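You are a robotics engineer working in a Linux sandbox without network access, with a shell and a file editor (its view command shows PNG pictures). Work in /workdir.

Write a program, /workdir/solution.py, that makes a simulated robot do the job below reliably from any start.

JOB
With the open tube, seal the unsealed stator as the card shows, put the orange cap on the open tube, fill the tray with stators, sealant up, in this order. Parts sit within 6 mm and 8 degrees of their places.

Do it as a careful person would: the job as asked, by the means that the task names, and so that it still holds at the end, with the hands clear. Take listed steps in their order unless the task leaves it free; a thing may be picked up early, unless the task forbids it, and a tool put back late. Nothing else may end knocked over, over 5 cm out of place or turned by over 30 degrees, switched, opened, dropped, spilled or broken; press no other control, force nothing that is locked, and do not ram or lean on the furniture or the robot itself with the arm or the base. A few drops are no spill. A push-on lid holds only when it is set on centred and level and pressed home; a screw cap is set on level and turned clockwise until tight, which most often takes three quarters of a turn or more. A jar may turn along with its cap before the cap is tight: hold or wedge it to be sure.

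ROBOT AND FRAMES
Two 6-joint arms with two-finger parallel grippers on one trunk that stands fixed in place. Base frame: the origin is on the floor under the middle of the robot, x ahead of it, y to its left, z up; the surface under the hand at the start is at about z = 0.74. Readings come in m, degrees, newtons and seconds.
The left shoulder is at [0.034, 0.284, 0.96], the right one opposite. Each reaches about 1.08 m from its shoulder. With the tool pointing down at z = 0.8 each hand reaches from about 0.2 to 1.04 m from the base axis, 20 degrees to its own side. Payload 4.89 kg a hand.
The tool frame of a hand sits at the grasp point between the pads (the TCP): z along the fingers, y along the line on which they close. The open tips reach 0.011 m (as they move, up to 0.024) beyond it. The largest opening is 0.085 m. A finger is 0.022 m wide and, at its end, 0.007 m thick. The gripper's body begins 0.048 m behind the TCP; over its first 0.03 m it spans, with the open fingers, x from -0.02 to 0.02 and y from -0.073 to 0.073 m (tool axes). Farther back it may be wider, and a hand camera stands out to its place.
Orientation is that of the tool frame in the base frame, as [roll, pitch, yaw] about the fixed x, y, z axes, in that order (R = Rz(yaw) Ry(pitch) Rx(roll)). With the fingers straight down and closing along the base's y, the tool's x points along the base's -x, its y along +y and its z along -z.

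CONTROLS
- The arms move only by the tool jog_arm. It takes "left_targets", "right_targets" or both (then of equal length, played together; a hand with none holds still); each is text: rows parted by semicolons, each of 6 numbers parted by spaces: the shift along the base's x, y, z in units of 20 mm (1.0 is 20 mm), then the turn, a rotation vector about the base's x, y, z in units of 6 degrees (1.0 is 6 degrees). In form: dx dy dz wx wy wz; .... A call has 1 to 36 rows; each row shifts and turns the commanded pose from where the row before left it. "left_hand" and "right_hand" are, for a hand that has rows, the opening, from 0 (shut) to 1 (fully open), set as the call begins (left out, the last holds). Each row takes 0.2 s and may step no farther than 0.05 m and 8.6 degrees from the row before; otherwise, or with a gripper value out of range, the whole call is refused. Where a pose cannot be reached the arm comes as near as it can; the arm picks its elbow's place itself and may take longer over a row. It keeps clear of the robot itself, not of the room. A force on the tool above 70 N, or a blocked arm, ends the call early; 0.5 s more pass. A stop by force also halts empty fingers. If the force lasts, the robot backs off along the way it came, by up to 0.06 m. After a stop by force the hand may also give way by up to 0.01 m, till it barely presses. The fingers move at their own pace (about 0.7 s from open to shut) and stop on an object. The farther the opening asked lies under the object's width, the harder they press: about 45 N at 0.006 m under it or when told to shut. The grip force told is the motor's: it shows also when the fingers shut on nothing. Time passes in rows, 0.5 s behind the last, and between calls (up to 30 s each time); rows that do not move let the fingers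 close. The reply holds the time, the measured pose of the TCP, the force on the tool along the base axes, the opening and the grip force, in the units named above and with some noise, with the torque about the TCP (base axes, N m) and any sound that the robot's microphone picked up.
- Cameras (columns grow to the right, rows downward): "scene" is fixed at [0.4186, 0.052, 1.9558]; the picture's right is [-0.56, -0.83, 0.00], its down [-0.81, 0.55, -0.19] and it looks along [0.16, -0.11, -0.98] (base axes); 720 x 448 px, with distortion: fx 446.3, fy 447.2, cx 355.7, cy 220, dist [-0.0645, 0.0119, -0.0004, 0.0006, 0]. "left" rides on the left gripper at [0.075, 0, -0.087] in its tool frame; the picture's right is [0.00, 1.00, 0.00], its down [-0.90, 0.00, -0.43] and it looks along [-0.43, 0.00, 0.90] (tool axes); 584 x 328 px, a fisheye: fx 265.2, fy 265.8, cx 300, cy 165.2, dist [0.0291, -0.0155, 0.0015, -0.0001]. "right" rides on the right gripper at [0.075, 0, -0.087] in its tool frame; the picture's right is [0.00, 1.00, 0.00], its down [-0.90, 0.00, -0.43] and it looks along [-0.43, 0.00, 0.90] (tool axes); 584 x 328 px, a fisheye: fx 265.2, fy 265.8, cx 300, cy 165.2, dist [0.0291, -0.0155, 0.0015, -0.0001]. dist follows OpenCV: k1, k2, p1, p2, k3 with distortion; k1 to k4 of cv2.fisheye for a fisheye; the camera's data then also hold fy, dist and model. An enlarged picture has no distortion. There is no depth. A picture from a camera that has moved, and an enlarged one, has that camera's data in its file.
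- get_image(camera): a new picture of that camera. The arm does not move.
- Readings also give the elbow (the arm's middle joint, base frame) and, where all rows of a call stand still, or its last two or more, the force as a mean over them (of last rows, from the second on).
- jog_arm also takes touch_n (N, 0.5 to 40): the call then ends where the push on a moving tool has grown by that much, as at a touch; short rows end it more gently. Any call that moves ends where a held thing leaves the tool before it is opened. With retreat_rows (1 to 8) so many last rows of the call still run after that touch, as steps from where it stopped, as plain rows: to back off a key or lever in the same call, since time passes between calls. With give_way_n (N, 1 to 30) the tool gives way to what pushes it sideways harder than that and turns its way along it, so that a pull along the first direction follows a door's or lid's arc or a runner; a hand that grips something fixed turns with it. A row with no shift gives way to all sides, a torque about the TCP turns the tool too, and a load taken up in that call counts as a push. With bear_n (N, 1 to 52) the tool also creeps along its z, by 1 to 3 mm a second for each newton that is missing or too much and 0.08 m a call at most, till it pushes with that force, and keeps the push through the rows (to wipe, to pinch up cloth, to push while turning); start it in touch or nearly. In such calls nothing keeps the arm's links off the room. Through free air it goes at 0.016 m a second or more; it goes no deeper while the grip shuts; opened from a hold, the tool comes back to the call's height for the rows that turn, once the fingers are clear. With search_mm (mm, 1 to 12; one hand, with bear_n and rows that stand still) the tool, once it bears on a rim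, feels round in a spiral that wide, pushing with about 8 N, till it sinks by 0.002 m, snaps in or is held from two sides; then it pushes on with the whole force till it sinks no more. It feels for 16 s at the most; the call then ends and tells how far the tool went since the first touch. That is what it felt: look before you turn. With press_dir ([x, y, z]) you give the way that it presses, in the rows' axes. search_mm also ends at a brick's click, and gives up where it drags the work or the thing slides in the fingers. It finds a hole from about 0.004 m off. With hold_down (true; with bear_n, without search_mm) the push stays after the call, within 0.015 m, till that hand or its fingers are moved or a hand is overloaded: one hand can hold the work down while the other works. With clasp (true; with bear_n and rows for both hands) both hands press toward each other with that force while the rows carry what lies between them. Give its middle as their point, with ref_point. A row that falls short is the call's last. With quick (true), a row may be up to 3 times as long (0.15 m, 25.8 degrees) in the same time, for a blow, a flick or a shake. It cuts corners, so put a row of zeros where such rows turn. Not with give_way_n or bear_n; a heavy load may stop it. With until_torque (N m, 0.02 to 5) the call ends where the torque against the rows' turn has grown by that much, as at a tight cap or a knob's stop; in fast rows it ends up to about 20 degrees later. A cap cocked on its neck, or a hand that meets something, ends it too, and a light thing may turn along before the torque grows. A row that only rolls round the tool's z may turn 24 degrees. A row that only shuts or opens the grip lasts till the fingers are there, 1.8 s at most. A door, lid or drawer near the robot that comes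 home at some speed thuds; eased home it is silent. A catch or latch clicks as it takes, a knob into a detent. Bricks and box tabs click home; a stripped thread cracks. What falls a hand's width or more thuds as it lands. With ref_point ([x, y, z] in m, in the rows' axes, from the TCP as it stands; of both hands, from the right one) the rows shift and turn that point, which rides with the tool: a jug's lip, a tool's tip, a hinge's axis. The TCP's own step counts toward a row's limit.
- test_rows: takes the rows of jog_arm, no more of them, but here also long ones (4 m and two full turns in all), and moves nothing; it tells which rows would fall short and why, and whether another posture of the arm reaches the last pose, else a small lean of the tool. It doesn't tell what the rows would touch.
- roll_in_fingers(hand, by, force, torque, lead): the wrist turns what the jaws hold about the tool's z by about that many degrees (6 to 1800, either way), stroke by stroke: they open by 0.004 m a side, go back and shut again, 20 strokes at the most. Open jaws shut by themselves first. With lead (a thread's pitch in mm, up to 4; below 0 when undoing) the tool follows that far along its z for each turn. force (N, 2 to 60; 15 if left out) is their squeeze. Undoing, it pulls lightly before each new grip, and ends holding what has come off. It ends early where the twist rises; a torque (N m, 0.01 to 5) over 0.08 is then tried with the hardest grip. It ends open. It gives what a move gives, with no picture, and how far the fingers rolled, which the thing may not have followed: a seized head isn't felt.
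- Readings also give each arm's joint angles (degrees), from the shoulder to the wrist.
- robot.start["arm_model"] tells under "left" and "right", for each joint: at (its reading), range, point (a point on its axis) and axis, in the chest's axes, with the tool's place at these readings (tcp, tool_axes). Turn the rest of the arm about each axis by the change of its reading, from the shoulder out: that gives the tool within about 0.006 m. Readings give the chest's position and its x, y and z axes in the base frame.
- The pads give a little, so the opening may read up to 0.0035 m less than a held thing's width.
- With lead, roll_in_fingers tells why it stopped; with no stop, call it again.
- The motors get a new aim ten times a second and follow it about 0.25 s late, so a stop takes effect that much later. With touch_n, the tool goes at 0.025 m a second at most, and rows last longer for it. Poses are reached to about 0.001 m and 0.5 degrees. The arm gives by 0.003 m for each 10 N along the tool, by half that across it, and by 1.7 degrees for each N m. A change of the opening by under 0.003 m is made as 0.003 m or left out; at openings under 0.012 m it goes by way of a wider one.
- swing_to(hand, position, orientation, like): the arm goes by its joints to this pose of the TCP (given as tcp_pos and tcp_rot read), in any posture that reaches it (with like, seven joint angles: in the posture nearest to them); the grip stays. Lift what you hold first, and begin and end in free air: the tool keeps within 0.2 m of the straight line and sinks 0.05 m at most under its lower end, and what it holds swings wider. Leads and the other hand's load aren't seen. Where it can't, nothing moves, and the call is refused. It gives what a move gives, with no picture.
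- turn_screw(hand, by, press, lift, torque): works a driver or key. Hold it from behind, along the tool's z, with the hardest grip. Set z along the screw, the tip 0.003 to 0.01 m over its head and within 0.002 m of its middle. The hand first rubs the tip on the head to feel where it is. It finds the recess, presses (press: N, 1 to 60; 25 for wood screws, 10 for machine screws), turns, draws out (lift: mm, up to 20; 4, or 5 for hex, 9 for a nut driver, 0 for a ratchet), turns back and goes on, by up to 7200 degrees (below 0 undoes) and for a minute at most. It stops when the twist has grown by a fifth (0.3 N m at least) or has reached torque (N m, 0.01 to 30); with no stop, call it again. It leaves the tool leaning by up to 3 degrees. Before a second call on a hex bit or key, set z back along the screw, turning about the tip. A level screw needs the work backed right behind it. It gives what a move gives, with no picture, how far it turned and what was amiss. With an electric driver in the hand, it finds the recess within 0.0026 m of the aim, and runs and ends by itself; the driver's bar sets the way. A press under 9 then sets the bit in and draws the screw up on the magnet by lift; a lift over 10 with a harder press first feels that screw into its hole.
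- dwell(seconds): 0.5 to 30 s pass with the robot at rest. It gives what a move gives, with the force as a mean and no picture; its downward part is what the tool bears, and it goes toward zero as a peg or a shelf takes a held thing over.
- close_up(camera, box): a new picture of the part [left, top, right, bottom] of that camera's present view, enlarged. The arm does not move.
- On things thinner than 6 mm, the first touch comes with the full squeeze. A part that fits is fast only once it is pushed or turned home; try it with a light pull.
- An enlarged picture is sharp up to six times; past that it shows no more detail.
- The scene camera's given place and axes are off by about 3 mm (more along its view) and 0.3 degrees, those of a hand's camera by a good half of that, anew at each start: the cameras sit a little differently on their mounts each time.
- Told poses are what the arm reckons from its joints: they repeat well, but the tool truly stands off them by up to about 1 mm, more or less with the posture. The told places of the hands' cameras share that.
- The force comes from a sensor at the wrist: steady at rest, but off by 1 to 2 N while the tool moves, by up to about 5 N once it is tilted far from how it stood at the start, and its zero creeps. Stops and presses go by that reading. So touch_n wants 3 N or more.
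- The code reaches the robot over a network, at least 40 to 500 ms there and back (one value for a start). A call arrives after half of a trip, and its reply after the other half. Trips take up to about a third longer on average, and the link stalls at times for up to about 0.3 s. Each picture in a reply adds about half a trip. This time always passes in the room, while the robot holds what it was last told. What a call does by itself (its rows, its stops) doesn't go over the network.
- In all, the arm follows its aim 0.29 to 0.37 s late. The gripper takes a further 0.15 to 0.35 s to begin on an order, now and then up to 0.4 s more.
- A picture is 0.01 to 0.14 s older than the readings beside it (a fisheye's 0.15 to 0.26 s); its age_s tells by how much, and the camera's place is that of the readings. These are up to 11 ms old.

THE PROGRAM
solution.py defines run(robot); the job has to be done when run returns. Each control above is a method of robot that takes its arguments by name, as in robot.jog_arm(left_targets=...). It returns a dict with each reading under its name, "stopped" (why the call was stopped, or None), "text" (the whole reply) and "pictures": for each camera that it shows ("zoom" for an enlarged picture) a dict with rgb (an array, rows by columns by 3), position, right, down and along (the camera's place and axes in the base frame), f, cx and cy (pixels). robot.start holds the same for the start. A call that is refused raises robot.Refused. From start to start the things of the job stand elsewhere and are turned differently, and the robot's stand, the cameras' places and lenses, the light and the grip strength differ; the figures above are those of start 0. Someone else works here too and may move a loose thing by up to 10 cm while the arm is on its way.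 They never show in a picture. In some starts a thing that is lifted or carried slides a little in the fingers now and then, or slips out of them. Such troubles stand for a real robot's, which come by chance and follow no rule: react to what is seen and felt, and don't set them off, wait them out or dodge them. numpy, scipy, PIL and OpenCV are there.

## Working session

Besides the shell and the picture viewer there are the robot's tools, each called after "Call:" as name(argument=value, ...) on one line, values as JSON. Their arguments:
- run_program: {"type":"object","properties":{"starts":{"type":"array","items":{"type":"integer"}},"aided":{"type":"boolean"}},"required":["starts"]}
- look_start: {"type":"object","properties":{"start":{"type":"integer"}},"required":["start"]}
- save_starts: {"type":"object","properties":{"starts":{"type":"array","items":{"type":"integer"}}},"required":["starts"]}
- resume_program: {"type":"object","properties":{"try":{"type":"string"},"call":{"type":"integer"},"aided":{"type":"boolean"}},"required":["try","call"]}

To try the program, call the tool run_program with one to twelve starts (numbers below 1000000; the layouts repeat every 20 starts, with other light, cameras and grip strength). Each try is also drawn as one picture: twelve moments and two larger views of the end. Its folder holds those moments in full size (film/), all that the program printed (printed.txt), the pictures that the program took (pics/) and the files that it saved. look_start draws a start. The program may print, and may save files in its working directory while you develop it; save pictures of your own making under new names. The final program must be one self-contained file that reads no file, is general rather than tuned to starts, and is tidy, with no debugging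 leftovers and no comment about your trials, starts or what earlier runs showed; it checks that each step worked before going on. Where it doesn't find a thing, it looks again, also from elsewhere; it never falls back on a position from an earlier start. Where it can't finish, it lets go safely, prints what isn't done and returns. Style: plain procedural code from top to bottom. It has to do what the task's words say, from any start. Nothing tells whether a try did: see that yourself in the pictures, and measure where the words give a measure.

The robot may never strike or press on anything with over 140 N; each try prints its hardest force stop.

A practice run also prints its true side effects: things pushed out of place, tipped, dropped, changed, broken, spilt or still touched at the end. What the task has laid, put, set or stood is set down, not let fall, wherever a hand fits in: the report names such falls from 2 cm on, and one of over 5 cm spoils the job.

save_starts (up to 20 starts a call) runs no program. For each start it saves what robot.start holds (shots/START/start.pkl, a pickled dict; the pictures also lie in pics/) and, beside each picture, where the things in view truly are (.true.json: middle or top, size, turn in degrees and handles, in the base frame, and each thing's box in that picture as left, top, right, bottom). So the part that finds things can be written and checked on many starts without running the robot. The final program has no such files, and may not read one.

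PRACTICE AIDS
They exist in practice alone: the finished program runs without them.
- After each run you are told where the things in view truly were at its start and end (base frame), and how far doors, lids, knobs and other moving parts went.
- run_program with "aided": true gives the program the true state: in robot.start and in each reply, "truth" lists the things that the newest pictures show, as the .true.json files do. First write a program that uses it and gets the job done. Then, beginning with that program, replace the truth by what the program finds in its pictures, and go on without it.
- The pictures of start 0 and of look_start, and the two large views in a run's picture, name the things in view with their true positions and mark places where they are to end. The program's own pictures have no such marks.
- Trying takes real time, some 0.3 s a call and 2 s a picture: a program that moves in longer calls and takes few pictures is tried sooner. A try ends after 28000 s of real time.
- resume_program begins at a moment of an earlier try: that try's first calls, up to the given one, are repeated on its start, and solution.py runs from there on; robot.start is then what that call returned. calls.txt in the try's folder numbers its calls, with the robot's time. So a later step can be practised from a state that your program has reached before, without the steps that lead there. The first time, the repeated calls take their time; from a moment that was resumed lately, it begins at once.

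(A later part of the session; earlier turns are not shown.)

Call:
run_program(starts=[0,1,2,3,4,5,6,7,8,9,10,11])

```text
start 0: the program ran to its end; ended at 243 s after 103 calls; force stops 0; side effects: none; picture: runs/081_start0/film.png
truly, at the start (base frame, m): open tube middle [0.429, -0.012, 0.75], turned -92.0 degrees; unsealed stator middle [0.441, -0.189, 0.753], turned -22.0 degrees; taped stator middle [0.517, 0.164, 0.753], turned 3.0 degrees; taped stator middle [0.658, 0.178, 0.753], turned -105.0 degrees; taped stator middle [0.843, 0.174, 0.753], turned 89.0 degrees; taped stator middle [0.452, 0.286, 0.753], turned -117.0 degrees; taped stator middle [0.585, 0.366, 0.753], turned -1.0 degrees; taped stator middle [0.854, 0.331, 0.753], turned 65.0 degrees; taped stator middle [0.455, -0.439, 0.753], turned -119.0 degrees; taped stator middle [0.648, -0.455, 0.753], turned 0.0 degrees; taped stator middle [0.778, -0.485, 0.753], turned -63.0 degrees; taped stator middle [0.442, -0.596, 0.753], turned -85.0 degrees; taped stator middle [0.601, -0.616, 0.753], turned 15.0 degrees; orange cap middle [0.396, -0.318, 0.76], turned -96.0 degrees; batch stator tray middle [0.71, -0.13, 0.758], turned 0.0 degrees
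truly, at the end (base frame, m): open tube middle [0.445, -0.003, 0.75], turned -103.0 degrees; unsealed stator middle [0.441, -0.189, 0.753], turned -22.0 degrees; taped stator middle [0.517, 0.164, 0.753], turned 3.0 degrees; taped stator middle [0.658, 0.178, 0.753], turned -105.0 degrees; taped stator middle [0.843, 0.174, 0.753], turned 89.0 degrees; taped stator middle [0.452, 0.286, 0.753], turned -117.0 degrees; taped stator middle [0.585, 0.366, 0.753], turned -1.0 degrees; taped stator middle [0.854, 0.331, 0.753], turned 65.0 degrees; taped stator middle [0.455, -0.439, 0.753], turned -119.0 degrees; taped stator middle [0.648, -0.455, 0.753], turned 0.0 degrees; taped stator middle [0.778, -0.485, 0.753], turned -63.0 degrees; taped stator middle [0.442, -0.596, 0.753], turned -85.0 degrees; taped stator middle [0.601, -0.616, 0.753], turned 15.0 degrees; yellow plug middle [0.435, 0.53, 0.746], turned 90.0 degrees; green plug middle [0.5, 0.54, 0.746], turned 90.0 degrees; white plug middle [0.565, 0.53, 0.746], turned 90.0 degrees
cap drop 2; tube drop 0.5; capped; tube home [ 0.429 -0.019  0.751] 88

start 1: the program ran to its end; ended at 307 s after 119 calls; force stops 0; side effects: none; picture: runs/081_start1/film.png
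truly, at the start (base frame, m): open tube middle [0.486, -0.065, 0.75], turned -94.0 degrees; unsealed stator middle [0.505, -0.228, 0.753], turned 15.0 degrees; taped stator middle [0.537, 0.23, 0.753], turned 122.0 degrees; taped stator middle [0.676, 0.222, 0.753], turned -34.0 degrees; taped stator middle [0.852, 0.21, 0.753], turned -102.0 degrees; taped stator middle [0.517, 0.378, 0.753], turned 166.0 degrees; taped stator middle [0.692, 0.348, 0.753], turned -158.0 degrees; taped stator middle [0.889, 0.348, 0.753], turned -132.0 degrees; taped stator middle [0.501, -0.477, 0.753], turned 72.0 degrees; taped stator middle [0.645, -0.477, 0.753], turned 13.0 degrees; taped stator middle [0.94, -0.445, 0.753], turned 48.0 degrees; taped stator middle [0.547, -0.606, 0.753], turned 45.0 degrees; taped stator middle [0.76, -0.589, 0.753], turned 72.0 degrees; orange cap middle [0.442, -0.369, 0.76], turned -98.0 degrees; batch stator tray middle [0.76, -0.13, 0.758], turned 0.0 degrees
truly, at the end (base frame, m): open tube middle [0.486, -0.063, 0.75], turned -94.0 degrees; unsealed stator middle [0.505, -0.228, 0.753], turned 15.0 degrees; taped stator middle [0.537, 0.23, 0.753], turned 122.0 degrees; taped stator middle [0.676, 0.222, 0.753], turned -34.0 degrees; taped stator middle [0.852, 0.21, 0.753], turned -102.0 degrees; taped stator middle [0.517, 0.378, 0.753], turned 166.0 degrees; taped stator middle [0.692, 0.348, 0.753], turned -158.0 degrees; taped stator middle [0.889, 0.348, 0.753], turned -132.0 degrees; taped stator middle [0.501, -0.477, 0.753], turned 72.0 degrees; taped stator middle [0.645, -0.477, 0.753], turned 13.0 degrees; taped stator middle [0.94, -0.445, 0.753], turned 48.0 degrees; taped stator middle [0.547, -0.606, 0.753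], turned 45.0 degrees; taped stator middle [0.76, -0.589, 0.753], turned 72.0 degrees; yellow plug middle [0.485, 0.53, 0.746], turned 90.0 degrees; green plug middle [0.55, 0.54, 0.746], turned 90.0 degrees; white plug middle [0.615, 0.53, 0.746], turned 90.0 degrees
cap drop 1; tube drop 0.75; capped; tube home [ 0.486 -0.071  0.751] 86

start 2: the program ran to its end; ended at 178 s after 78 calls; force stops 0; side effects: batch tube/cap on the floor; picture: runs/081_start2/film.png
truly, at the start (base frame, m): open tube middle [0.455, 0.099, 0.75], turned -82.0 degrees; unsealed stator middle [0.449, -0.102, 0.753], turned 65.0 degrees; taped stator middle [0.491, 0.265, 0.753], turned 5.0 degrees; taped stator middle [0.603, 0.311, 0.753], turned -101.0 degrees; taped stator middle [0.744, 0.267, 0.753], turned -111.0 degrees; taped stator middle [0.456, 0.432, 0.753], turned 130.0 degrees; taped stator middle [0.672, 0.47, 0.753], turned -30.0 degrees; taped stator middle [0.93, 0.38, 0.753], turned 22.0 degrees; taped stator middle [0.449, -0.309, 0.753], turned -85.0 degrees; taped stator middle [0.607, -0.37, 0.753], turned 26.0 degrees; taped stator middle [0.816, -0.365, 0.753], turned -165.0 degrees; taped stator middle [0.486, -0.439, 0.753], turned 22.0 degrees; taped stator middle [0.624, -0.548, 0.753], turned -73.0 degrees; orange cap middle [0.476, -0.208, 0.76], turned -86.0 degrees; batch stator tray middle [0.71, -0.03, 0.758], turned 0.0 degrees
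truly, at the end (base frame, m): open tube middle [0.454, 0.099, 0.75], turned -82.0 degrees; unsealed stator middle [0.449, -0.102, 0.753], turned 65.0 degrees; taped stator middle [0.491, 0.265, 0.753], turned 5.0 degrees; taped stator middle [0.603, 0.311, 0.753], turned -101.0 degrees; taped stator middle [0.744, 0.267, 0.753], turned -111.0 degrees; taped stator middle [0.456, 0.432, 0.753], turned 130.0 degrees; taped stator middle [0.672, 0.47, 0.753], turned -30.0 degrees; taped stator middle [0.93, 0.38, 0.753], turned 22.0 degrees; taped stator middle [0.449, -0.309, 0.753], turned -85.0 degrees; taped stator middle [0.607, -0.37, 0.753], turned 26.0 degrees; taped stator middle [0.816, -0.365, 0.753], turned -165.0 degrees; taped stator middle [0.486, -0.439, 0.753], turned 22.0 degrees; taped stator middle [0.624, -0.548, 0.753], turned -73.0 degrees; yellow plug middle [0.435, 0.63, 0.746], turned 90.0 degrees; green plug middle [0.5, 0.64, 0.746], turned 90.0 degrees; white plug middle [0.565, 0.63, 0.746], turned 90.0 degrees
cap drop 2; Not done: capping the tube, filling the tray (the cap was not found).

start 3: the program ran to its end; ended at 291 s after 121 calls; force stops 0; side effects: none; picture: runs/081_start3/film.png
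truly, at the start (base frame, m): open tube middle [0.496, 0.051, 0.75], turned -80.0 degrees; unsealed stator middle [0.487, -0.155, 0.753], turned -94.0 degrees; taped stator middle [0.517, 0.279, 0.753], turned 64.0 degrees; taped stator middle [0.644, 0.216, 0.753], turned -84.0 degrees; taped stator middle [0.906, 0.233, 0.753], turned 61.0 degrees; taped stator middle [0.615, 0.486, 0.753], turned -20.0 degrees; taped stator middle [0.662, 0.336, 0.753], turned -40.0 degrees; taped stator middle [0.855, 0.406, 0.753], turned 88.0 degrees; taped stator middle [0.625, -0.418, 0.753], turned 130.0 degrees; taped stator middle [0.811, -0.385, 0.753], turned 104.0 degrees; taped stator middle [0.838, -0.536, 0.753], turned -93.0 degrees; taped stator middle [0.495, -0.599, 0.753], turned -95.0 degrees; taped stator middle [0.668, -0.544, 0.753], turned -112.0 degrees; orange cap middle [0.525, -0.256, 0.76], turned -84.0 degrees; batch stator tray middle [0.76, -0.08, 0.758], turned 0.0 degrees
truly, at the end (base frame, m): open tube middle [0.497, 0.051, 0.75], turned -81.0 degrees; unsealed stator middle [0.487, -0.155, 0.753], turned -94.0 degrees; taped stator middle [0.517, 0.279, 0.753], turned 64.0 degrees; taped stator middle [0.644, 0.216, 0.753], turned -84.0 degrees; taped stator middle [0.906, 0.233, 0.753], turned 61.0 degrees; taped stator middle [0.615, 0.486, 0.753], turned -20.0 degrees; taped stator middle [0.662, 0.336, 0.753], turned -40.0 degrees; taped stator middle [0.855, 0.406, 0.753], turned 88.0 degrees; taped stator middle [0.625, -0.418, 0.753], turned 130.0 degrees; taped stator middle [0.811, -0.385, 0.753], turned 104.0 degrees; taped stator middle [0.838, -0.536, 0.753], turned -93.0 degrees; taped stator middle [0.495, -0.599, 0.753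], turned -95.0 degrees; taped stator middle [0.668, -0.544, 0.753], turned -112.0 degrees; yellow plug middle [0.485, 0.58, 0.746], turned 90.0 degrees; green plug middle [0.55, 0.59, 0.746], turned 90.0 degrees; white plug middle [0.615, 0.58, 0.746], turned 90.0 degrees
cap drop 1; tube drop 0.25; capped; tube home [0.498 0.044 0.751] 99

start 4: the program ran to its end; ended at 267 s after 104 calls; force stops 0; side effects: none; picture: runs/081_start4/film.png
truly, at the start (base frame, m): open tube middle [0.406, 0.021, 0.75], turned -80.0 degrees; unsealed stator middle [0.412, -0.129, 0.753], turned -4.0 degrees; taped stator middle [0.424, 0.23, 0.753], turned 31.0 degrees; taped stator middle [0.651, 0.259, 0.753], turned -77.0 degrees; taped stator middle [0.786, 0.262, 0.753], turned 147.0 degrees; taped stator middle [0.384, 0.366, 0.753], turned -65.0 degrees; taped stator middle [0.567, 0.458, 0.753], turned -71.0 degrees; taped stator middle [0.712, 0.387, 0.753], turned -176.0 degrees; taped stator middle [0.415, -0.373, 0.753], turned 91.0 degrees; taped stator middle [0.557, -0.397, 0.753], turned 44.0 degrees; taped stator middle [0.752, -0.432, 0.753], turned 133.0 degrees; taped stator middle [0.466, -0.537, 0.753], turned 126.0 degrees; taped stator middle [0.628, -0.544, 0.753], turned -159.0 degrees; batch stator tray middle [0.66, -0.08, 0.758], turned 0.0 degrees; orange cap middle [0.436, -0.285, 0.76], turned -84.0 degrees
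truly, at the end (base frame, m): open tube middle [0.4, 0.022, 0.75], turned -70.0 degrees; unsealed stator middle [0.412, -0.129, 0.753], turned -4.0 degrees; taped stator middle [0.424, 0.23, 0.753], turned 31.0 degrees; taped stator middle [0.651, 0.259, 0.753], turned -77.0 degrees; taped stator middle [0.786, 0.262, 0.753], turned 147.0 degrees; taped stator middle [0.384, 0.366, 0.753], turned -65.0 degrees; taped stator middle [0.567, 0.458, 0.753], turned -71.0 degrees; taped stator middle [0.712, 0.387, 0.753], turned -176.0 degrees; taped stator middle [0.415, -0.373, 0.753], turned 91.0 degrees; taped stator middle [0.557, -0.397, 0.753], turned 44.0 degrees; taped stator middle [0.752, -0.432, 0.753], turned 133.0 degrees; taped stator middle [0.466, -0.537, 0.753], turned 126.0 degrees; taped stator middle [0.628, -0.544, 0.753], turned -159.0 degrees; yellow plug middle [0.385, 0.58, 0.746], turned 90.0 degrees; green plug middle [0.45, 0.59, 0.746], turned 90.0 degrees; white plug middle [0.515, 0.58, 0.746], turned 90.0 degrees
cap drop 2; tube drop 1.0; capped; tube home [0.406 0.014 0.751] 100

start 5: the program ran to its end; ended at 411 s after 176 calls; force stops 0; side effects: none; picture: runs/081_start5/film.png
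truly, at the start (base frame, m): open tube middle [0.514, 0.086, 0.75], turned -92.0 degrees; unsealed stator middle [0.457, -0.104, 0.753], turned -87.0 degrees; taped stator middle [0.493, 0.252, 0.753], turned 61.0 degrees; taped stator middle [0.642, 0.236, 0.753], turned -89.0 degrees; taped stator middle [0.754, 0.222, 0.753], turned 45.0 degrees; taped stator middle [0.534, 0.404, 0.753], turned 155.0 degrees; taped stator middle [0.7, 0.426, 0.753], turned 168.0 degrees; taped stator middle [0.842, 0.375, 0.753], turned 79.0 degrees; taped stator middle [0.52, -0.403, 0.753], turned 128.0 degrees; taped stator middle [0.649, -0.392, 0.753], turned 42.0 degrees; taped stator middle [0.902, -0.415, 0.753], turned -37.0 degrees; taped stator middle [0.511, -0.573, 0.753], turned 92.0 degrees; taped stator middle [0.752, -0.555, 0.753], turned -169.0 degrees; orange cap middle [0.482, -0.219, 0.76], turned -96.0 degrees; batch stator tray middle [0.76, -0.08, 0.758], turned 0.0 degrees; white plug middle [0.615, 0.58, 0.746], turned 90.0 degrees
truly, at the end (base frame, m): open tube middle [0.514, 0.087, 0.75], turned -92.0 degrees; unsealed stator middle [0.457, -0.104, 0.753], turned -87.0 degrees; taped stator middle [0.493, 0.252, 0.753], turned 61.0 degrees; taped stator middle [0.642, 0.236, 0.753], turned -89.0 degrees; taped stator middle [0.754, 0.222, 0.753], turned 45.0 degrees; taped stator middle [0.534, 0.404, 0.753], turned 155.0 degrees; taped stator middle [0.7, 0.426, 0.753], turned 168.0 degrees; taped stator middle [0.842, 0.375, 0.753], turned 79.0 degrees; taped stator middle [0.52, -0.403, 0.753], turned 128.0 degrees; taped stator middle [0.649, -0.392, 0.753], turned 42.0 degrees; taped stator middle [0.902, -0.415, 0.753], turned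 -37.0 degrees; taped stator middle [0.511, -0.573, 0.753], turned 92.0 degrees; taped stator middle [0.752, -0.555, 0.753], turned -169.0 degrees; yellow plug middle [0.485, 0.58, 0.746], turned 90.0 degrees; green plug middle [0.55, 0.59, 0.746], turned 90.0 degrees; white plug middle [0.615, 0.58, 0.746], turned 90.0 degrees
cap drop 1; Not done: capping the tube, filling the tray (the cap could not be taken).

start 6: the program ran to its end; ended at 214 s after 101 calls; force stops 0; side effects: batch tube broken; picture: runs/081_start6/film.png
truly, at the start (base frame, m): open tube middle [0.41, 0.069, 0.75], turned -96.0 degrees; unsealed stator middle [0.403, -0.126, 0.753], turned -79.0 degrees; taped stator middle [0.395, 0.28, 0.753], turned 133.0 degrees; taped stator middle [0.545, 0.286, 0.753], turned -89.0 degrees; taped stator middle [0.677, 0.311, 0.753], turned 55.0 degrees; taped stator middle [0.422, 0.401, 0.753], turned 105.0 degrees; taped stator middle [0.557, 0.463, 0.753], turned -25.0 degrees; taped stator middle [0.753, 0.47, 0.753], turned -110.0 degrees; taped stator middle [0.495, -0.419, 0.753], turned 8.0 degrees; taped stator middle [0.6, -0.346, 0.753], turned 3.0 degrees; taped stator middle [0.722, -0.38, 0.753], turned -1.0 degrees; taped stator middle [0.376, -0.471, 0.753], turned -45.0 degrees; taped stator middle [0.624, -0.482, 0.753], turned -87.0 degrees; orange cap middle [0.353, -0.233, 0.76], turned -100.0 degrees; batch stator tray middle [0.66, -0.03, 0.758], turned 0.0 degrees
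truly, at the end (base frame, m): open tube middle [0.383, 0.027, 0.749], turned 46.0 degrees; unsealed stator middle [0.403, -0.126, 0.753], turned -79.0 degrees; taped stator middle [0.395, 0.28, 0.753], turned 133.0 degrees; taped stator middle [0.545, 0.286, 0.753], turned -89.0 degrees; taped stator middle [0.677, 0.311, 0.753], turned 55.0 degrees; taped stator middle [0.422, 0.401, 0.753], turned 105.0 degrees; taped stator middle [0.557, 0.463, 0.753], turned -25.0 degrees; taped stator middle [0.753, 0.47, 0.753], turned -110.0 degrees; taped stator middle [0.495, -0.419, 0.753], turned 8.0 degrees; taped stator middle [0.6, -0.346, 0.753], turned 3.0 degrees; taped stator middle [0.722, -0.38, 0.753], turned -1.0 degrees; taped stator middle [0.376, -0.471, 0.753], turned -45.0 degrees; taped stator middle [0.624, -0.482, 0.753], turned -87.0 degrees; yellow plug middle [0.385, 0.63, 0.746], turned 90.0 degrees; green plug middle [0.45, 0.64, 0.746], turned 90.0 degrees; white plug middle [0.515, 0.63, 0.746], turned 90.0 degrees
cap drop 1; Not done: capping the tube, filling the tray (the cap could not be taken).

start 7: the program ran to its end; ended at 323 s after 119 calls; force stops 0; side effects: none; picture: runs/081_start7/film.png
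truly, at the start (base frame, m): open tube middle [0.34, 0.035, 0.75], turned -75.0 degrees; unsealed stator middle [0.348, -0.18, 0.753], turned 48.0 degrees; taped stator middle [0.332, 0.181, 0.753], turned -89.0 degrees; taped stator middle [0.493, 0.156, 0.753], turned 4.0 degrees; taped stator middle [0.667, 0.18, 0.753], turned -159.0 degrees; taped stator middle [0.374, 0.346, 0.753], turned -75.0 degrees; taped stator middle [0.567, 0.34, 0.753], turned 164.0 degrees; taped stator middle [0.725, 0.307, 0.753], turned -140.0 degrees; taped stator middle [0.342, -0.443, 0.753], turned -104.0 degrees; taped stator middle [0.536, -0.447, 0.753], turned 67.0 degrees; taped stator middle [0.743, -0.469, 0.753], turned 98.0 degrees; taped stator middle [0.373, -0.618, 0.753], turned 173.0 degrees; taped stator middle [0.552, -0.582, 0.753], turned -41.0 degrees; orange cap middle [0.396, -0.267, 0.76], turned -79.0 degrees; batch stator tray middle [0.61, -0.13, 0.758], turned 0.0 degrees; white plug middle [0.465, 0.53, 0.746], turned 90.0 degrees
truly, at the end (base frame, m): open tube middle [0.34, 0.034, 0.75], turned -75.0 degrees; unsealed stator middle [0.342, -0.178, 0.753], turned 59.0 degrees; taped stator middle [0.332, 0.181, 0.753], turned -89.0 degrees; taped stator middle [0.493, 0.156, 0.753], turned 4.0 degrees; taped stator middle [0.667, 0.18, 0.753], turned -159.0 degrees; taped stator middle [0.374, 0.346, 0.753], turned -75.0 degrees; taped stator middle [0.567, 0.34, 0.753], turned 164.0 degrees; taped stator middle [0.725, 0.307, 0.753], turned -140.0 degrees; taped stator middle [0.342, -0.443, 0.753], turned -104.0 degrees; taped stator middle [0.536, -0.447, 0.753], turned 67.0 degrees; taped stator middle [0.743, -0.469, 0.753], turned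 98.0 degrees; taped stator middle [0.373, -0.618, 0.753], turned 173.0 degrees; taped stator middle [0.552, -0.582, 0.753], turned -41.0 degrees; green plug middle [0.4, 0.54, 0.746], turned 90.0 degrees; white plug middle [0.465, 0.53, 0.746], turned 90.0 degrees; yellow plug middle [0.335, 0.53, 0.746], turned 90.0 degrees
cap drop 0; tube drop 0.5; capped; tube home [0.342 0.028 0.751] 104

start 8: the program ran to its end; ended at 219 s after 94 calls; force stops 0; side effects: none; picture: runs/081_start8/film.png
truly, at the start (base frame, m): open tube middle [0.472, 0.139, 0.75], turned -91.0 degrees; unsealed stator middle [0.49, -0.016, 0.753], turned -9.0 degrees; taped stator middle [0.452, 0.353, 0.753], turned -11.0 degrees; taped stator middle [0.675, 0.318, 0.753], turned -103.0 degrees; taped stator middle [0.802, 0.371, 0.753], turned 157.0 degrees; taped stator middle [0.535, 0.532, 0.753], turned 177.0 degrees; taped stator middle [0.564, 0.339, 0.753], turned -14.0 degrees; taped stator middle [0.809, 0.53, 0.753], turned -39.0 degrees; taped stator middle [0.477, -0.244, 0.753], turned 18.0 degrees; taped stator middle [0.594, -0.312, 0.753], turned -4.0 degrees; taped stator middle [0.862, -0.399, 0.753], turned -4.0 degrees; taped stator middle [0.539, -0.512, 0.753], turned -177.0 degrees; taped stator middle [0.736, -0.429, 0.753], turned 100.0 degrees; orange cap middle [0.442, -0.167, 0.76], turned -95.0 degrees; batch stator tray middle [0.76, 0.02, 0.758], turned 0.0 degrees
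truly, at the end (base frame, m): open tube middle [0.472, 0.141, 0.75], turned -91.0 degrees; unsealed stator middle [0.49, -0.016, 0.753], turned -9.0 degrees; taped stator middle [0.452, 0.353, 0.753], turned -11.0 degrees; taped stator middle [0.675, 0.318, 0.753], turned -103.0 degrees; taped stator middle [0.802, 0.371, 0.753], turned 157.0 degrees; taped stator middle [0.535, 0.532, 0.753], turned 177.0 degrees; taped stator middle [0.564, 0.339, 0.753], turned -14.0 degrees; taped stator middle [0.809, 0.53, 0.753], turned -39.0 degrees; taped stator middle [0.504, -0.168, 0.753], turned 24.0 degrees; taped stator middle [0.594, -0.312, 0.753], turned -4.0 degrees; taped stator middle [0.862, -0.399, 0.753], turned -4.0 degrees; taped stator middle [0.539, -0.512, 0.753], turned -177.0 degrees; taped stator middle [0.736, -0.429, 0.753], turned 100.0 degrees; orange cap middle [0.442, -0.167, 0.76], turned -95.0 degrees; yellow plug middle [0.485, 0.68, 0.746], turned 90.0 degrees; green plug middle [0.55, 0.69, 0.746], turned 90.0 degrees
Not done: capping the tube, filling the tray (the cap could not be taken).

start 9: the program ran to its end; ended at 249 s after 101 calls; force stops 0; side effects: none; picture: runs/081_start9/film.png
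truly, at the start (base frame, m): open tube middle [0.512, -0.038, 0.75], turned -94.0 degrees; unsealed stator middle [0.475, -0.209, 0.753], turned -6.0 degrees; taped stator middle [0.466, 0.17, 0.753], turned 156.0 degrees; taped stator middle [0.732, 0.193, 0.753], turned 83.0 degrees; taped stator middle [0.844, 0.175, 0.753], turned -168.0 degrees; taped stator middle [0.591, 0.422, 0.753], turned -73.0 degrees; taped stator middle [0.611, 0.236, 0.753], turned 7.0 degrees; taped stator middle [0.757, 0.334, 0.753], turned -118.0 degrees; taped stator middle [0.481, -0.449, 0.753], turned -73.0 degrees; taped stator middle [0.61, -0.424, 0.753], turned -83.0 degrees; taped stator middle [0.776, -0.44, 0.753], turned -111.0 degrees; taped stator middle [0.497, -0.608, 0.753], turned 111.0 degrees; taped stator middle [0.681, -0.61, 0.753], turned 152.0 degrees; batch stator tray middle [0.76, -0.13, 0.758], turned 0.0 degrees; orange cap middle [0.471, -0.343, 0.76], turned -98.0 degrees
truly, at the end (base frame, m): open tube middle [0.512, -0.033, 0.75], turned -93.0 degrees; unsealed stator middle [0.475, -0.209, 0.753], turned -6.0 degrees; taped stator middle [0.466, 0.17, 0.753], turned 156.0 degrees; taped stator middle [0.732, 0.193, 0.753], turned 83.0 degrees; taped stator middle [0.844, 0.175, 0.753], turned -168.0 degrees; taped stator middle [0.591, 0.422, 0.753], turned -73.0 degrees; taped stator middle [0.611, 0.236, 0.753], turned 7.0 degrees; taped stator middle [0.757, 0.334, 0.753], turned -118.0 degrees; taped stator middle [0.481, -0.449, 0.753], turned -73.0 degrees; taped stator middle [0.61, -0.424, 0.753], turned -83.0 degrees; taped stator middle [0.776, -0.44, 0.753], turned -111.0 degrees; taped stator middle [0.497, -0.608, 0.753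], turned 111.0 degrees; taped stator middle [0.681, -0.61, 0.753], turned 152.0 degrees; yellow plug middle [0.485, 0.53, 0.746], turned 90.0 degrees; green plug middle [0.55, 0.54, 0.746], turned 90.0 degrees; white plug middle [0.615, 0.53, 0.746], turned 90.0 degrees
cap drop 1; tube drop 1.0; capped; tube home [ 0.512 -0.045  0.751] 86

start 10: the program ran to its end; ended at 218 s after 98 calls; force stops 0; side effects: none; picture: runs/081_start10/film.png
truly, at the start (base frame, m): open tube middle [0.467, 0.065, 0.75], turned -87.0 degrees; unsealed stator middle [0.482, -0.117, 0.753], turned 143.0 degrees; taped stator middle [0.496, 0.238, 0.753], turned 106.0 degrees; taped stator middle [0.616, 0.21, 0.753], turned -86.0 degrees; taped stator middle [0.893, 0.222, 0.753], turned -7.0 degrees; taped stator middle [0.583, 0.469, 0.753], turned 114.0 degrees; taped stator middle [0.738, 0.255, 0.753], turned 90.0 degrees; taped stator middle [0.752, 0.421, 0.753], turned 119.0 degrees; taped stator middle [0.508, -0.392, 0.753], turned -14.0 degrees; taped stator middle [0.628, -0.395, 0.753], turned 7.0 degrees; taped stator middle [0.868, -0.436, 0.753], turned 124.0 degrees; taped stator middle [0.488, -0.605, 0.753], turned 159.0 degrees; taped stator middle [0.647, -0.543, 0.753], turned -173.0 degrees; orange cap middle [0.458, -0.242, 0.76], turned -91.0 degrees; batch stator tray middle [0.76, -0.08, 0.758], turned 0.0 degrees; white plug middle [0.615, 0.58, 0.746], turned 90.0 degrees
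truly, at the end (base frame, m): open tube middle [0.444, 0.117, 0.75], turned -149.0 degrees; unsealed stator middle [0.482, -0.117, 0.753], turned 143.0 degrees; taped stator middle [0.496, 0.238, 0.753], turned 106.0 degrees; taped stator middle [0.616, 0.21, 0.753], turned -86.0 degrees; taped stator middle [0.893, 0.222, 0.753], turned -7.0 degrees; taped stator middle [0.583, 0.469, 0.753], turned 114.0 degrees; taped stator middle [0.738, 0.255, 0.753], turned 90.0 degrees; taped stator middle [0.752, 0.421, 0.753], turned 119.0 degrees; taped stator middle [0.508, -0.392, 0.753], turned -14.0 degrees; taped stator middle [0.628, -0.395, 0.753], turned 7.0 degrees; taped stator middle [0.868, -0.436, 0.753], turned 124.0 degrees; taped stator middle [0.488, -0.605, 0.753], turned 159.0 degrees; taped stator middle [0.647, -0.543, 0.753], turned -173.0 degrees; yellow plug middle [0.485, 0.58, 0.746], turned 90.0 degrees; green plug middle [0.55, 0.59, 0.746], turned 90.0 degrees; white plug middle [0.615, 0.58, 0.746], turned 90.0 degrees
cap drop 3; Not done: capping the tube, filling the tray (the cap could not be taken).

start 11: the program ran to its end; ended at 215 s after 100 calls; force stops 0; side effects: none; picture: runs/081_start11/film.png
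truly, at the start (base frame, m): open tube middle [0.465, 0.062, 0.75], turned -83.0 degrees; unsealed stator middle [0.429, -0.094, 0.753], turned 7.0 degrees; taped stator middle [0.476, 0.249, 0.753], turned -127.0 degrees; taped stator middle [0.618, 0.217, 0.753], turned -90.0 degrees; taped stator middle [0.836, 0.236, 0.753], turned 152.0 degrees; taped stator middle [0.442, 0.38, 0.753], turned 77.0 degrees; taped stator middle [0.65, 0.373, 0.753], turned -21.0 degrees; taped stator middle [0.779, 0.432, 0.753], turned -80.0 degrees; taped stator middle [0.496, -0.427, 0.753], turned -157.0 degrees; taped stator middle [0.618, -0.452, 0.753], turned 64.0 degrees; taped stator middle [0.783, -0.399, 0.753], turned 125.0 degrees; taped stator middle [0.483, -0.571, 0.753], turned 65.0 degrees; taped stator middle [0.769, -0.594, 0.753], turned 173.0 degrees; orange cap middle [0.481, -0.245, 0.76], turned -87.0 degrees; batch stator tray middle [0.71, -0.08, 0.758], turned 0.0 degrees
truly, at the end (base frame, m): open tube middle [0.461, 0.076, 0.75], turned 97.0 degrees; unsealed stator middle [0.429, -0.094, 0.753], turned 7.0 degrees; taped stator middle [0.476, 0.249, 0.753], turned -127.0 degrees; taped stator middle [0.618, 0.217, 0.753], turned -90.0 degrees; taped stator middle [0.836, 0.236, 0.753], turned 152.0 degrees; taped stator middle [0.442, 0.38, 0.753], turned 77.0 degrees; taped stator middle [0.65, 0.373, 0.753], turned -21.0 degrees; taped stator middle [0.779, 0.432, 0.753], turned -80.0 degrees; taped stator middle [0.496, -0.427, 0.753], turned -157.0 degrees; taped stator middle [0.618, -0.452, 0.753], turned 64.0 degrees; taped stator middle [0.783, -0.399, 0.753], turned 125.0 degrees; taped stator middle [0.483, -0.571, 0.753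], turned 65.0 degrees; taped stator middle [0.769, -0.594, 0.753], turned 173.0 degrees; yellow plug middle [0.435, 0.58, 0.746], turned 90.0 degrees; green plug middle [0.5, 0.59, 0.746], turned 90.0 degrees; white plug middle [0.565, 0.58, 0.746], turned 90.0 degrees
cap drop 3; Not done: capping the tube, filling the tray (the cap could not be taken).
```

```bash
cd /workdir && for f in runs/0[4-8]*/log.txt; do n=$(grep -c "> take_cap" $f); [ $n -gt 1 ] && echo $f $n; done; for k in 8 5; do echo == $k; sed -n '/> slip_cap_on/,$p' runs/081_start$k/log.txt | grep -v "fit tube" | cut -c1-170 | head -70; done
```

```text
runs/081_start0/log.txt 2
runs/081_start1/log.txt 2
runs/081_start10/log.txt 2
runs/081_start11/log.txt 2
runs/081_start2/log.txt 2
runs/081_start3/log.txt 2
runs/081_start4/log.txt 2
runs/081_start5/log.txt 2
runs/081_start6/log.txt 2
runs/081_start7/log.txt 2
runs/081_start9/log.txt 2
== 8
 113.9 #46  > slip_cap_on ()
 113.9 #46   > take_cap ()
 113.9 #46    > find_cap ()
 120.5 #47     move r [ 0.5704 -0.146   1.0595] [  0. -25.] err [ 0.1 -1.1  0.1] F[-0.2  0.6  0.4] w0.0850 g0.0
 123.5 #49     move r [ 0.4924 -0.1669  0.8566] [ -0. -15.] err [-0.6  0.5  0.3] F[ 0.5 -0.5  0.2] w0.0406 g0.1
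 123.5 #50    < find_cap ([ 0.4427 -0.1665  0.75  ],[-0. -0. -1.])
 128.0 #51    move r [ 0.4427 -0.1665  0.81  ] [90. -0.] err [ 0.1 -0.2 -0.5] F[ 0.8 -0.3 -0.6] w0.0406 g0.2
 129.9 #52    NOTE ['stopped in row 6 (right hand): the force on the tool changed by as much as was asked; the commanded pose now l']
 129.9 #52    move r [ 0.4427 -0.1665  0.775 ] [90. -0.] err [ 1.   0.2 13.1] F[ 0.2  0.2 -0.1] w0.0406 g0.1 FAIL
 131.0 #53    grip r 0.0400 w0.0406 g0.2
 131.0 #53    > find_cap ()
 132.9 #54     move r [ 0.4437 -0.1663  0.86  ] [90. -0.] err [-0.8 -0.2  0.2] F[ 0.5 -0.2 -0.8] w0.0406 g0.1
 137.0 #55     move r [ 0.5239 -0.1665  1.0595] [ -0. -25.] err [ 0.3 -0.3 -0.2] F[-0.2  0.1 -0.7] w0.0406 g0.1
 139.8 #57     move r [ 0.4911 -0.1666  0.8566] [  0. -15.] err [0.3 0.  0.1] F[-0.2 -0.3 -0.8] w0.0406 g0.1
 139.8 #58    < find_cap ([ 0.4426 -0.1663  0.75  ],[-0. -0. -1.])
 144.2 #59    move r [ 0.4426 -0.1663  0.81  ] [90. -0.] err [-0.1  0.1 -0.2] F[-0.4  0.  -0.6] w0.0406 g0.0
 146.2 #60    NOTE ['stopped in row 7 (right hand): the force on the tool changed by as much as was asked; the commanded pose now l']
 146.2 #60    move r [ 0.4426 -0.1663  0.775 ] [90. -0.] err [ 0.1 -0.4 13.4] F[ 0.6 -0.7 -0.6] w0.0406 g0.1 FAIL
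 147.3 #61    grip r 0.0400 w0.0406 g0.0
 147.3 #61    > find_cap ()
 149.2 #62     move r [ 0.4425 -0.1668  0.86  ] [90. -0.] err [-0.2  0.  -0.3] F[ 0.9 -0.1 -1.2] w0.0406 g0.2
 153.2 #63     move r [ 0.5238 -0.1663  1.0595] [  0. -25.] err [-0.3 -0.3  0.2] F[-0.2  0.1 -0.4] w0.0406 g0.1
 156.0 #65     move r [ 0.4915 -0.1668  0.8566] [ -0. -15.] err [-0.1  0.2  0.1] F[ 0.2  0.7 -0.7] w0.0406 g0.0
 156.0 #66    < find_cap ([ 0.4424 -0.1666  0.75  ],[-0. -0. -1.])
 160.4 #67    move r [ 0.4424 -0.1666  0.81  ] [90.  0.] err [0.6 0.5 0.3] F[ 0.6 -0.4 -0.7] w0.0406 g0.0
 162.6 #68    NOTE ['stopped in row 7 (right hand): the force on the tool changed by as much as was asked; the commanded pose now l']
 162.6 #68    move r [ 0.4424 -0.1666  0.775 ] [90.  0.] err [-0.2 -0.6 13.5] F[ 1.  -0.8 -1. ] w0.0406 g0.0 FAIL
 163.7 #69    grip r 0.0400 w0.0406 g0.0
 163.7 #69    > find_cap ()
 165.6 #70     move r [ 0.4421 -0.1671  0.86  ] [90.  0.] err [ 0.1 -0.1 -0.5] F[ 0.6 -0.6 -0.3] w0.0406 g0.1
 169.6 #71     move r [ 0.5236 -0.1666  1.0595] [  0. -25.] err [ 0.1 -0.3  0.3] F[ 0.2 -0.5 -0.2] w0.0406 g0.0
 172.3 #73     move r [ 0.4917 -0.1671  0.8566] [  0. -15.] err [-0.1  0.1 -0.3] F[ 0.1  0.1 -0.4] w0.0406 g0.1
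 172.3 #74    < find_cap ([ 0.4424 -0.1665  0.75  ],[-0. -0. -1.])
 176.7 #75    move r [ 0.4424 -0.1665  0.81  ] [90.  0.] err [ 0.1 -0.8  0.6] F[ 0.  -0.1 -0.9] w0.0406 g0.0
 178.8 #76    NOTE ['stopped in row 7 (right hand): the force on the tool changed by as much as was asked; the commanded pose now l']
 178.8 #76    move r [ 0.4424 -0.1665  0.775 ] [90.  0.] err [ 0.4  0.1 13.3] F[ 0.9 -0.7 -0.1] w0.0406 g0.0 FAIL
 179.9 #77    grip r 0.0400 w0.0406 g0.1
 179.9 #77    > find_cap ()
 181.8 #78     move r [ 0.4425 -0.1665  0.86  ] [90.  0.] err [ 0.   0.1 -0.1] F[ 0.4  0.1 -1.2] w0.0406 g0.1
 185.9 #79     move r [ 0.5236 -0.1665  1.0595] [  0. -25.] err [ 0.2 -0.   0.6] F[-0.3 -0.3 -0.8] w0.0406 g0.1
 188.7 #81     move r [ 0.4918 -0.167   0.8566] [ -0. -15.] err [-0.  -0.3  0.5] F[-0.2 -0.5 -0.3] w0.0406 g0.0
 188.7 #82    < find_cap ([ 0.4425 -0.1664  0.75  ],[-0. -0. -1.])
 193.1 #83    move r [ 0.4425 -0.1664  0.81  ] [90.  0.] err [ 0.4  0.7 -1.1] F[ 0.6  0.  -1.1] w0.0406 g0.2
 195.1 #84    NOTE ['stopped in row 7 (right hand): the force on the tool changed by as much as was asked; the commanded pose now l']
 195.1 #84    move r [ 0.4425 -0.1664  0.775 ] [90.  0.] err [ 0.5  0.4 13.3] F[1.1 0.2 0.2] w0.0406 g0.0 FAIL
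 196.1 #85    grip r 0.0400 w0.0406 g0.4
 198.0 #86 move r [ 0.4429 -0.166   0.87  ] [90.  0.] err [-0.7 -0.2  0. ] F[ 0.3 -0.4 -0.7] w0.0406 g0.0
 201.9 #87 move r [ 0.42   -0.3185  1.08  ] [0. 0.] err [0.1 0.1 0.5] F[-0.2 -0.8 -1.2] w0.0846 g0.2
 203.3 #88 move r [ 0.42   -0.3185  1.08  ] [-0.  0.] err [ 0.3  0.2 -0.1] F[ 0.3 -0.6 -0.8] w0.0846 g0.0
 204.7 #89 move l [0.4791 0.1511 0.8575] [ 60. -74.] err [-0.2  0.2  0.5] F[ 1.5  0.2 -1.1] w0.0296 g6.7
 204.7 #89 > lay_tube ()
 208.6 #90  move l [0.471  0.1316 0.7964] [88. 10.] err [ 0.3 -0.  -0.1] F[-0.7 -0.4  0.6] w0.0296 g6.7
 211.4 #91  move l [0.471  0.1316 0.7664] [88. 10.] err [ 0.7 -0.1  0.1] F[-0.5 -0.6  0.6] w0.0296 g6.6
 212.8 #92  grip l 0.0420 w0.0425 g0.1
 212.8 #92 < lay_tube True
 214.7 #93 move l [0.4717 0.1315 0.87  ] [88. 11.] err [-0.9  0.2  0.1] F[-0.6 -0.7  0.7] w0.0425 g0.1
 218.5 #94 move l [0.42 0.5  1.08] [ 0. -0.] err [ 0.  -0.3 -0.4] F[-0.5 -0.5  0.3] w0.0850 g0.0
 218.5 #94 mount {'left': array([-0.0017,  0.0022,  0.003 ]), 'right': array([ 0.0007, -0.0012, -0.0004])}
== 5
 299.8 #115  > slip_cap_on ()
 299.8 #115   > take_cap ()
 299.8 #115    > find_cap ()
 305.8 #116     move r [ 0.5384 -0.2332  1.0595] [  0. -25.] err [-0.1 -0.7  0.9] F[ 0.3  0.2 -1.1] w0.0851 g0.0
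 308.4 #118     move r [ 0.5318 -0.2197  0.8566] [  0. -15.] err [-1.1  0.3 -0.5] F[ 0.3  0.  -0.6] w0.0400 g0.1
 308.4 #119    < find_cap ([ 0.4829 -0.2198  0.75  ],[-0. -0. -1.])
 312.4 #120    move r [ 0.4829 -0.2198  0.81  ] [90. -0.] err [0.7 0.3 0.4] F[ 0.1  0.5 -0.6] w0.0400 g0.1
 315.1 #121    move r [ 0.4829 -0.2198  0.775 ] [90. -0.] err [-0.1  0.4  0.3] F[ 0.2  0.5 -0.3] w0.0400 g0.0
 317.6 #122    grip r 0.0060 w0.0122 g28.3
 319.2 #123    move r [ 0.4829 -0.2194  0.8203] [90.  0.] err [-0.3  0.3  0.4] F[ 0.   0.  -0.8] w0.0122 g28.5
 319.2 #123   < take_cap (90,0,[ 0.0003 -0.0001  0.0353])
 321.7 #124   move r [ 0.5137 -0.0131  0.8253] [90. -0.] err [ 0.2 -0.4 -0.2] F[ 0.2 -0.3 -0.6] w0.0122 g28.5
 323.5 #125   move r [ 0.5138 -0.0132  0.9003] [90. -0.] err [ 0.1 -0.2  0.1] F[ 0.   0.1 -0.8] w0.0122 g28.3
 324.9 #126   grip r 0.0200 w0.0198 g0.1
 324.9 #126   DROP cap 1
 326.2 #127   grip r 0.0350 w0.0352 g0.0
 326.2 #127  < slip_cap_on None
 326.2 #128  < cap_depth None
 326.2 #128  > slip_cap_on ()
 326.2 #128   > take_cap ()
 326.2 #128    > find_cap ()
 330.4 #129     move r [ 0.5641 -0.2198  1.0595] [  0. -25.] err [0.3 0.7 0.4] F[ 0.1 -0.1 -1.2] w0.0352 g0.0
 333.5 #131     move r [ 0.5946 -0.0045  0.8566] [ -0. -15.] err [ 0.5 -0.5  0. ] F[ 0.5 -0.1 -0.3] w0.0400 g0.0
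 333.5 #132    < find_cap ([ 0.5461 -0.0032  0.75  ],[-0.9454 -0.326  -0.    ])
 335.7 #133    move r [0.5634 0.0028 0.8009] [ 19. -35.] err [-0.2 -0.1  0.7] F[-0.1  0.  -2.7] w0.0400 g0.0
 337.8 #134    NOTE ['stopped in row 7 (right hand): the force on the tool changed by as much as was asked; the commanded pose now l']
 337.8 #134    move r [0.5634 0.0028 0.7659] [ 19. -35.] err [-0.2 -0.1 12.6] F[-0.5 -0.6 -3.1] w0.0400 g0.0 FAIL
 338.7 #135    grip r 0.0400 w0.0400 g0.1
 338.7 #135    > find_cap ()
 340.5 #136     move r [0.5631 0.0027 0.86  ] [ 19. -35.] err [ 0.4 -0.1  0.1] F[ 0.3 -0.8 -2. ] w0.0400 g0.1
 342.9 #137     move r [ 0.6274 -0.0032  1.0595] [  0. -25.] err [-0.9 -0.6 -0.1] F[ 0.2 -0.5 -1.5] w0.0400 g0.0
 345.4 #139     move r [ 0.5962 -0.0033  0.8566] [ -0. -15.] err [-0.3  0.5 -0.2] F[-0.1 -0.2 -0.5] w0.0400 g0.0
 345.4 #140    < find_cap ([ 0.5461 -0.0032  0.75  ],[-0.9451 -0.3268 -0.    ])
 347.6 #141    move r [0.5633 0.0028 0.8009] [ 19. -35.] err [ 1.  -0.2 -0.4] F[-0.2 -0.7 -2.3] w0.0400 g0.0
 350.2 #142    NOTE ['stopped in row 9 (right hand): the force on the tool changed by as much as was asked; the commanded pose now l']
 350.2 #142    move r [0.5633 0.0028 0.7659] [ 19. -35.] err [1.  0.6 2.3] F[ 0.  -0.6 -1.3] w0.0403 g0.1 FAIL
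 351.1 #143    grip r 0.0400 w0.0403 g0.4
 351.1 #143    > find_cap ()
 352.9 #144     move r [0.5643 0.0034 0.86  ] [ 19. -35.] err [ 0.  -0.2 -0.5] F[ 0.1 -0.4 -2.5] w0.0400 g0.2
 355.3 #145     move r [ 0.6273 -0.0032  1.0595] [ -0. -25.] err [-0.6 -0.2 -0.5] F[-0.1 -0.7 -1.9] w0.0400 g0.0
 358.0 #147     move r [ 0.5959 -0.0033  0.8566] [  0. -16.] err [ 0.5 -0.1  0.1] F[-0.1 -0.1 -0.7] w0.0400 g0.0
 358.0 #148    < find_cap ([ 0.5461 -0.0032  0.75  ],[-0.9455 -0.3256 -0.    ])
 360.2 #149    move r [0.5633 0.0028 0.8009] [ 19. -35.] err [-0.2 -0.8  0.5] F[ 0.4 -0.5 -2.1] w0.0400 g0.0
 363.0 #150    NOTE ['stopped in row 10 (right hand): the force on the tool changed by as much as was asked; the commanded pose now ']
 363.0 #150    move r [0.5633 0.0028 0.7659] [ 19. -34.] err [0.8 1.  2.8] F[0.8 0.1 1.2] w0.0403 g0.1 FAIL
 364.0 #151    grip r 0.0400 w0.0403 g0.0
 364.0 #151    > find_cap ()
 365.8 #152     move r [0.564  0.0036 0.86  ] [ 19. -35.] err [-0.3 -0.4 -0.4] F[ 0.1 -0.2 -3. ] w0.0400 g0.1
 368.1 #153     move r [ 0.6273 -0.0032  1.0595] [ -0. -25.] err [-0.3 -0.   0. ] F[ 0.1 -0.5 -1.7] w0.0400 g0.1
 370.7 #155     move r [ 0.5955 -0.0036  0.8566] [  0. -15.] err [ 0.3 -0.6  0. ] F[ 0.4 -0.4 -0.2] w0.0400 g0.0
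 370.7 #156    < find_cap ([ 0.5462 -0.0032  0.75  ],[-0.9453 -0.3261 -0.    ])
 372.9 #157    move r [0.5634 0.0027 0.8009] [ 19. -35.] err [-0.4  0.3  0.3] F[ 0.2 -1.3 -2.1] w0.0400 g0.0
 375.4 #158    NOTE ['stopped in row 9 (right hand): the force on the tool changed by as much as was asked; the commanded pose now l']
 375.4 #158    move r [0.5634 0.0027 0.7659] [ 19. -35.] err [0.3 0.7 3.6] F[ 0.5 -0.6 -2. ] w0.0400 g0.2 FAIL
 376.4 #159    grip r 0.0400 w0.0400 g0.0
 376.4 #159    > find_cap ()
 378.1 #160     move r [0.5638 0.0034 0.86  ] [ 19. -35.] err [-0.1  0.   0.5] F[ 0.5 -0.4 -2.8] w0.0400 g0.1
 380.5 #161     move r [ 0.6274 -0.0032  1.0595] [ -0. -25.] err [-0.5 -0.4 -0.1] F[-0.1 -0.6 -0.9] w0.0400 g0.1
 383.1 #163     move r [ 0.5952 -0.0038  0.8566] [  0. -15.] err [ 0.2  0.1 -0.2] F[-0.3 -0.2 -0.2] w0.0400 g0.0
 383.1 #164    < find_cap ([ 0.5461 -0.003   0.75  ],[-0.9452 -0.3264 -0.    ])
 385.3 #165    move r [0.5633 0.003  0.8009] [ 19. -35.] err [-0.   0.4  0.5] F[ 0.1 -1.1 -2.4] w0.0400 g0.1
 388.1 #166    NOTE ['stopped in row 10 (right hand): the force on the tool changed by as much as was asked; the commanded pose now ']
 388.1 #166    move r [0.5633 0.003  0.7659] [ 19. -35.] err [0.7 1.1 2.9] F[-0.3 -0.1  1.2] w0.0403 g0.1 FAIL
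 389.1 #167    grip r 0.0400 w0.0403 g0.1
 390.8 #168 move r [0.564 0.004 0.87 ] [ 19. -35.] err [-0.3 -0.6 -0.3] F[ 0.1 -0.5 -2.7] w0.0400 g0.0
 395.0 #169 move r [ 0.42   -0.4224  1.08  ] [0. 0.] err [-0.7  0.5 -0.5] F[ 0.2  0.5 -0.2] w0.0851 g0.1
 396.4 #170 move r [ 0.42   -0.4224  1.08  ] [-0.  0.] err [ 0.4 -0.4 -0.1] F[0.3 0.6 0. ] w0.0851 g0.0
 397.7 #171 move l [0.5226 0.1005 0.8588] [ 60. -74.] err [-0.2 -0.2 -0.1] F[-1.5 -0.8  0.2] w0.0294 g8.6
 397.7 #171 > lay_tube ()
 401.5 #172  move l [0.5143 0.0784 0.7977] [88. 10.] err [ 0.4 -0.2  0.5] F[-0.2  0.9 -0.8] w0.0294 g8.2
```

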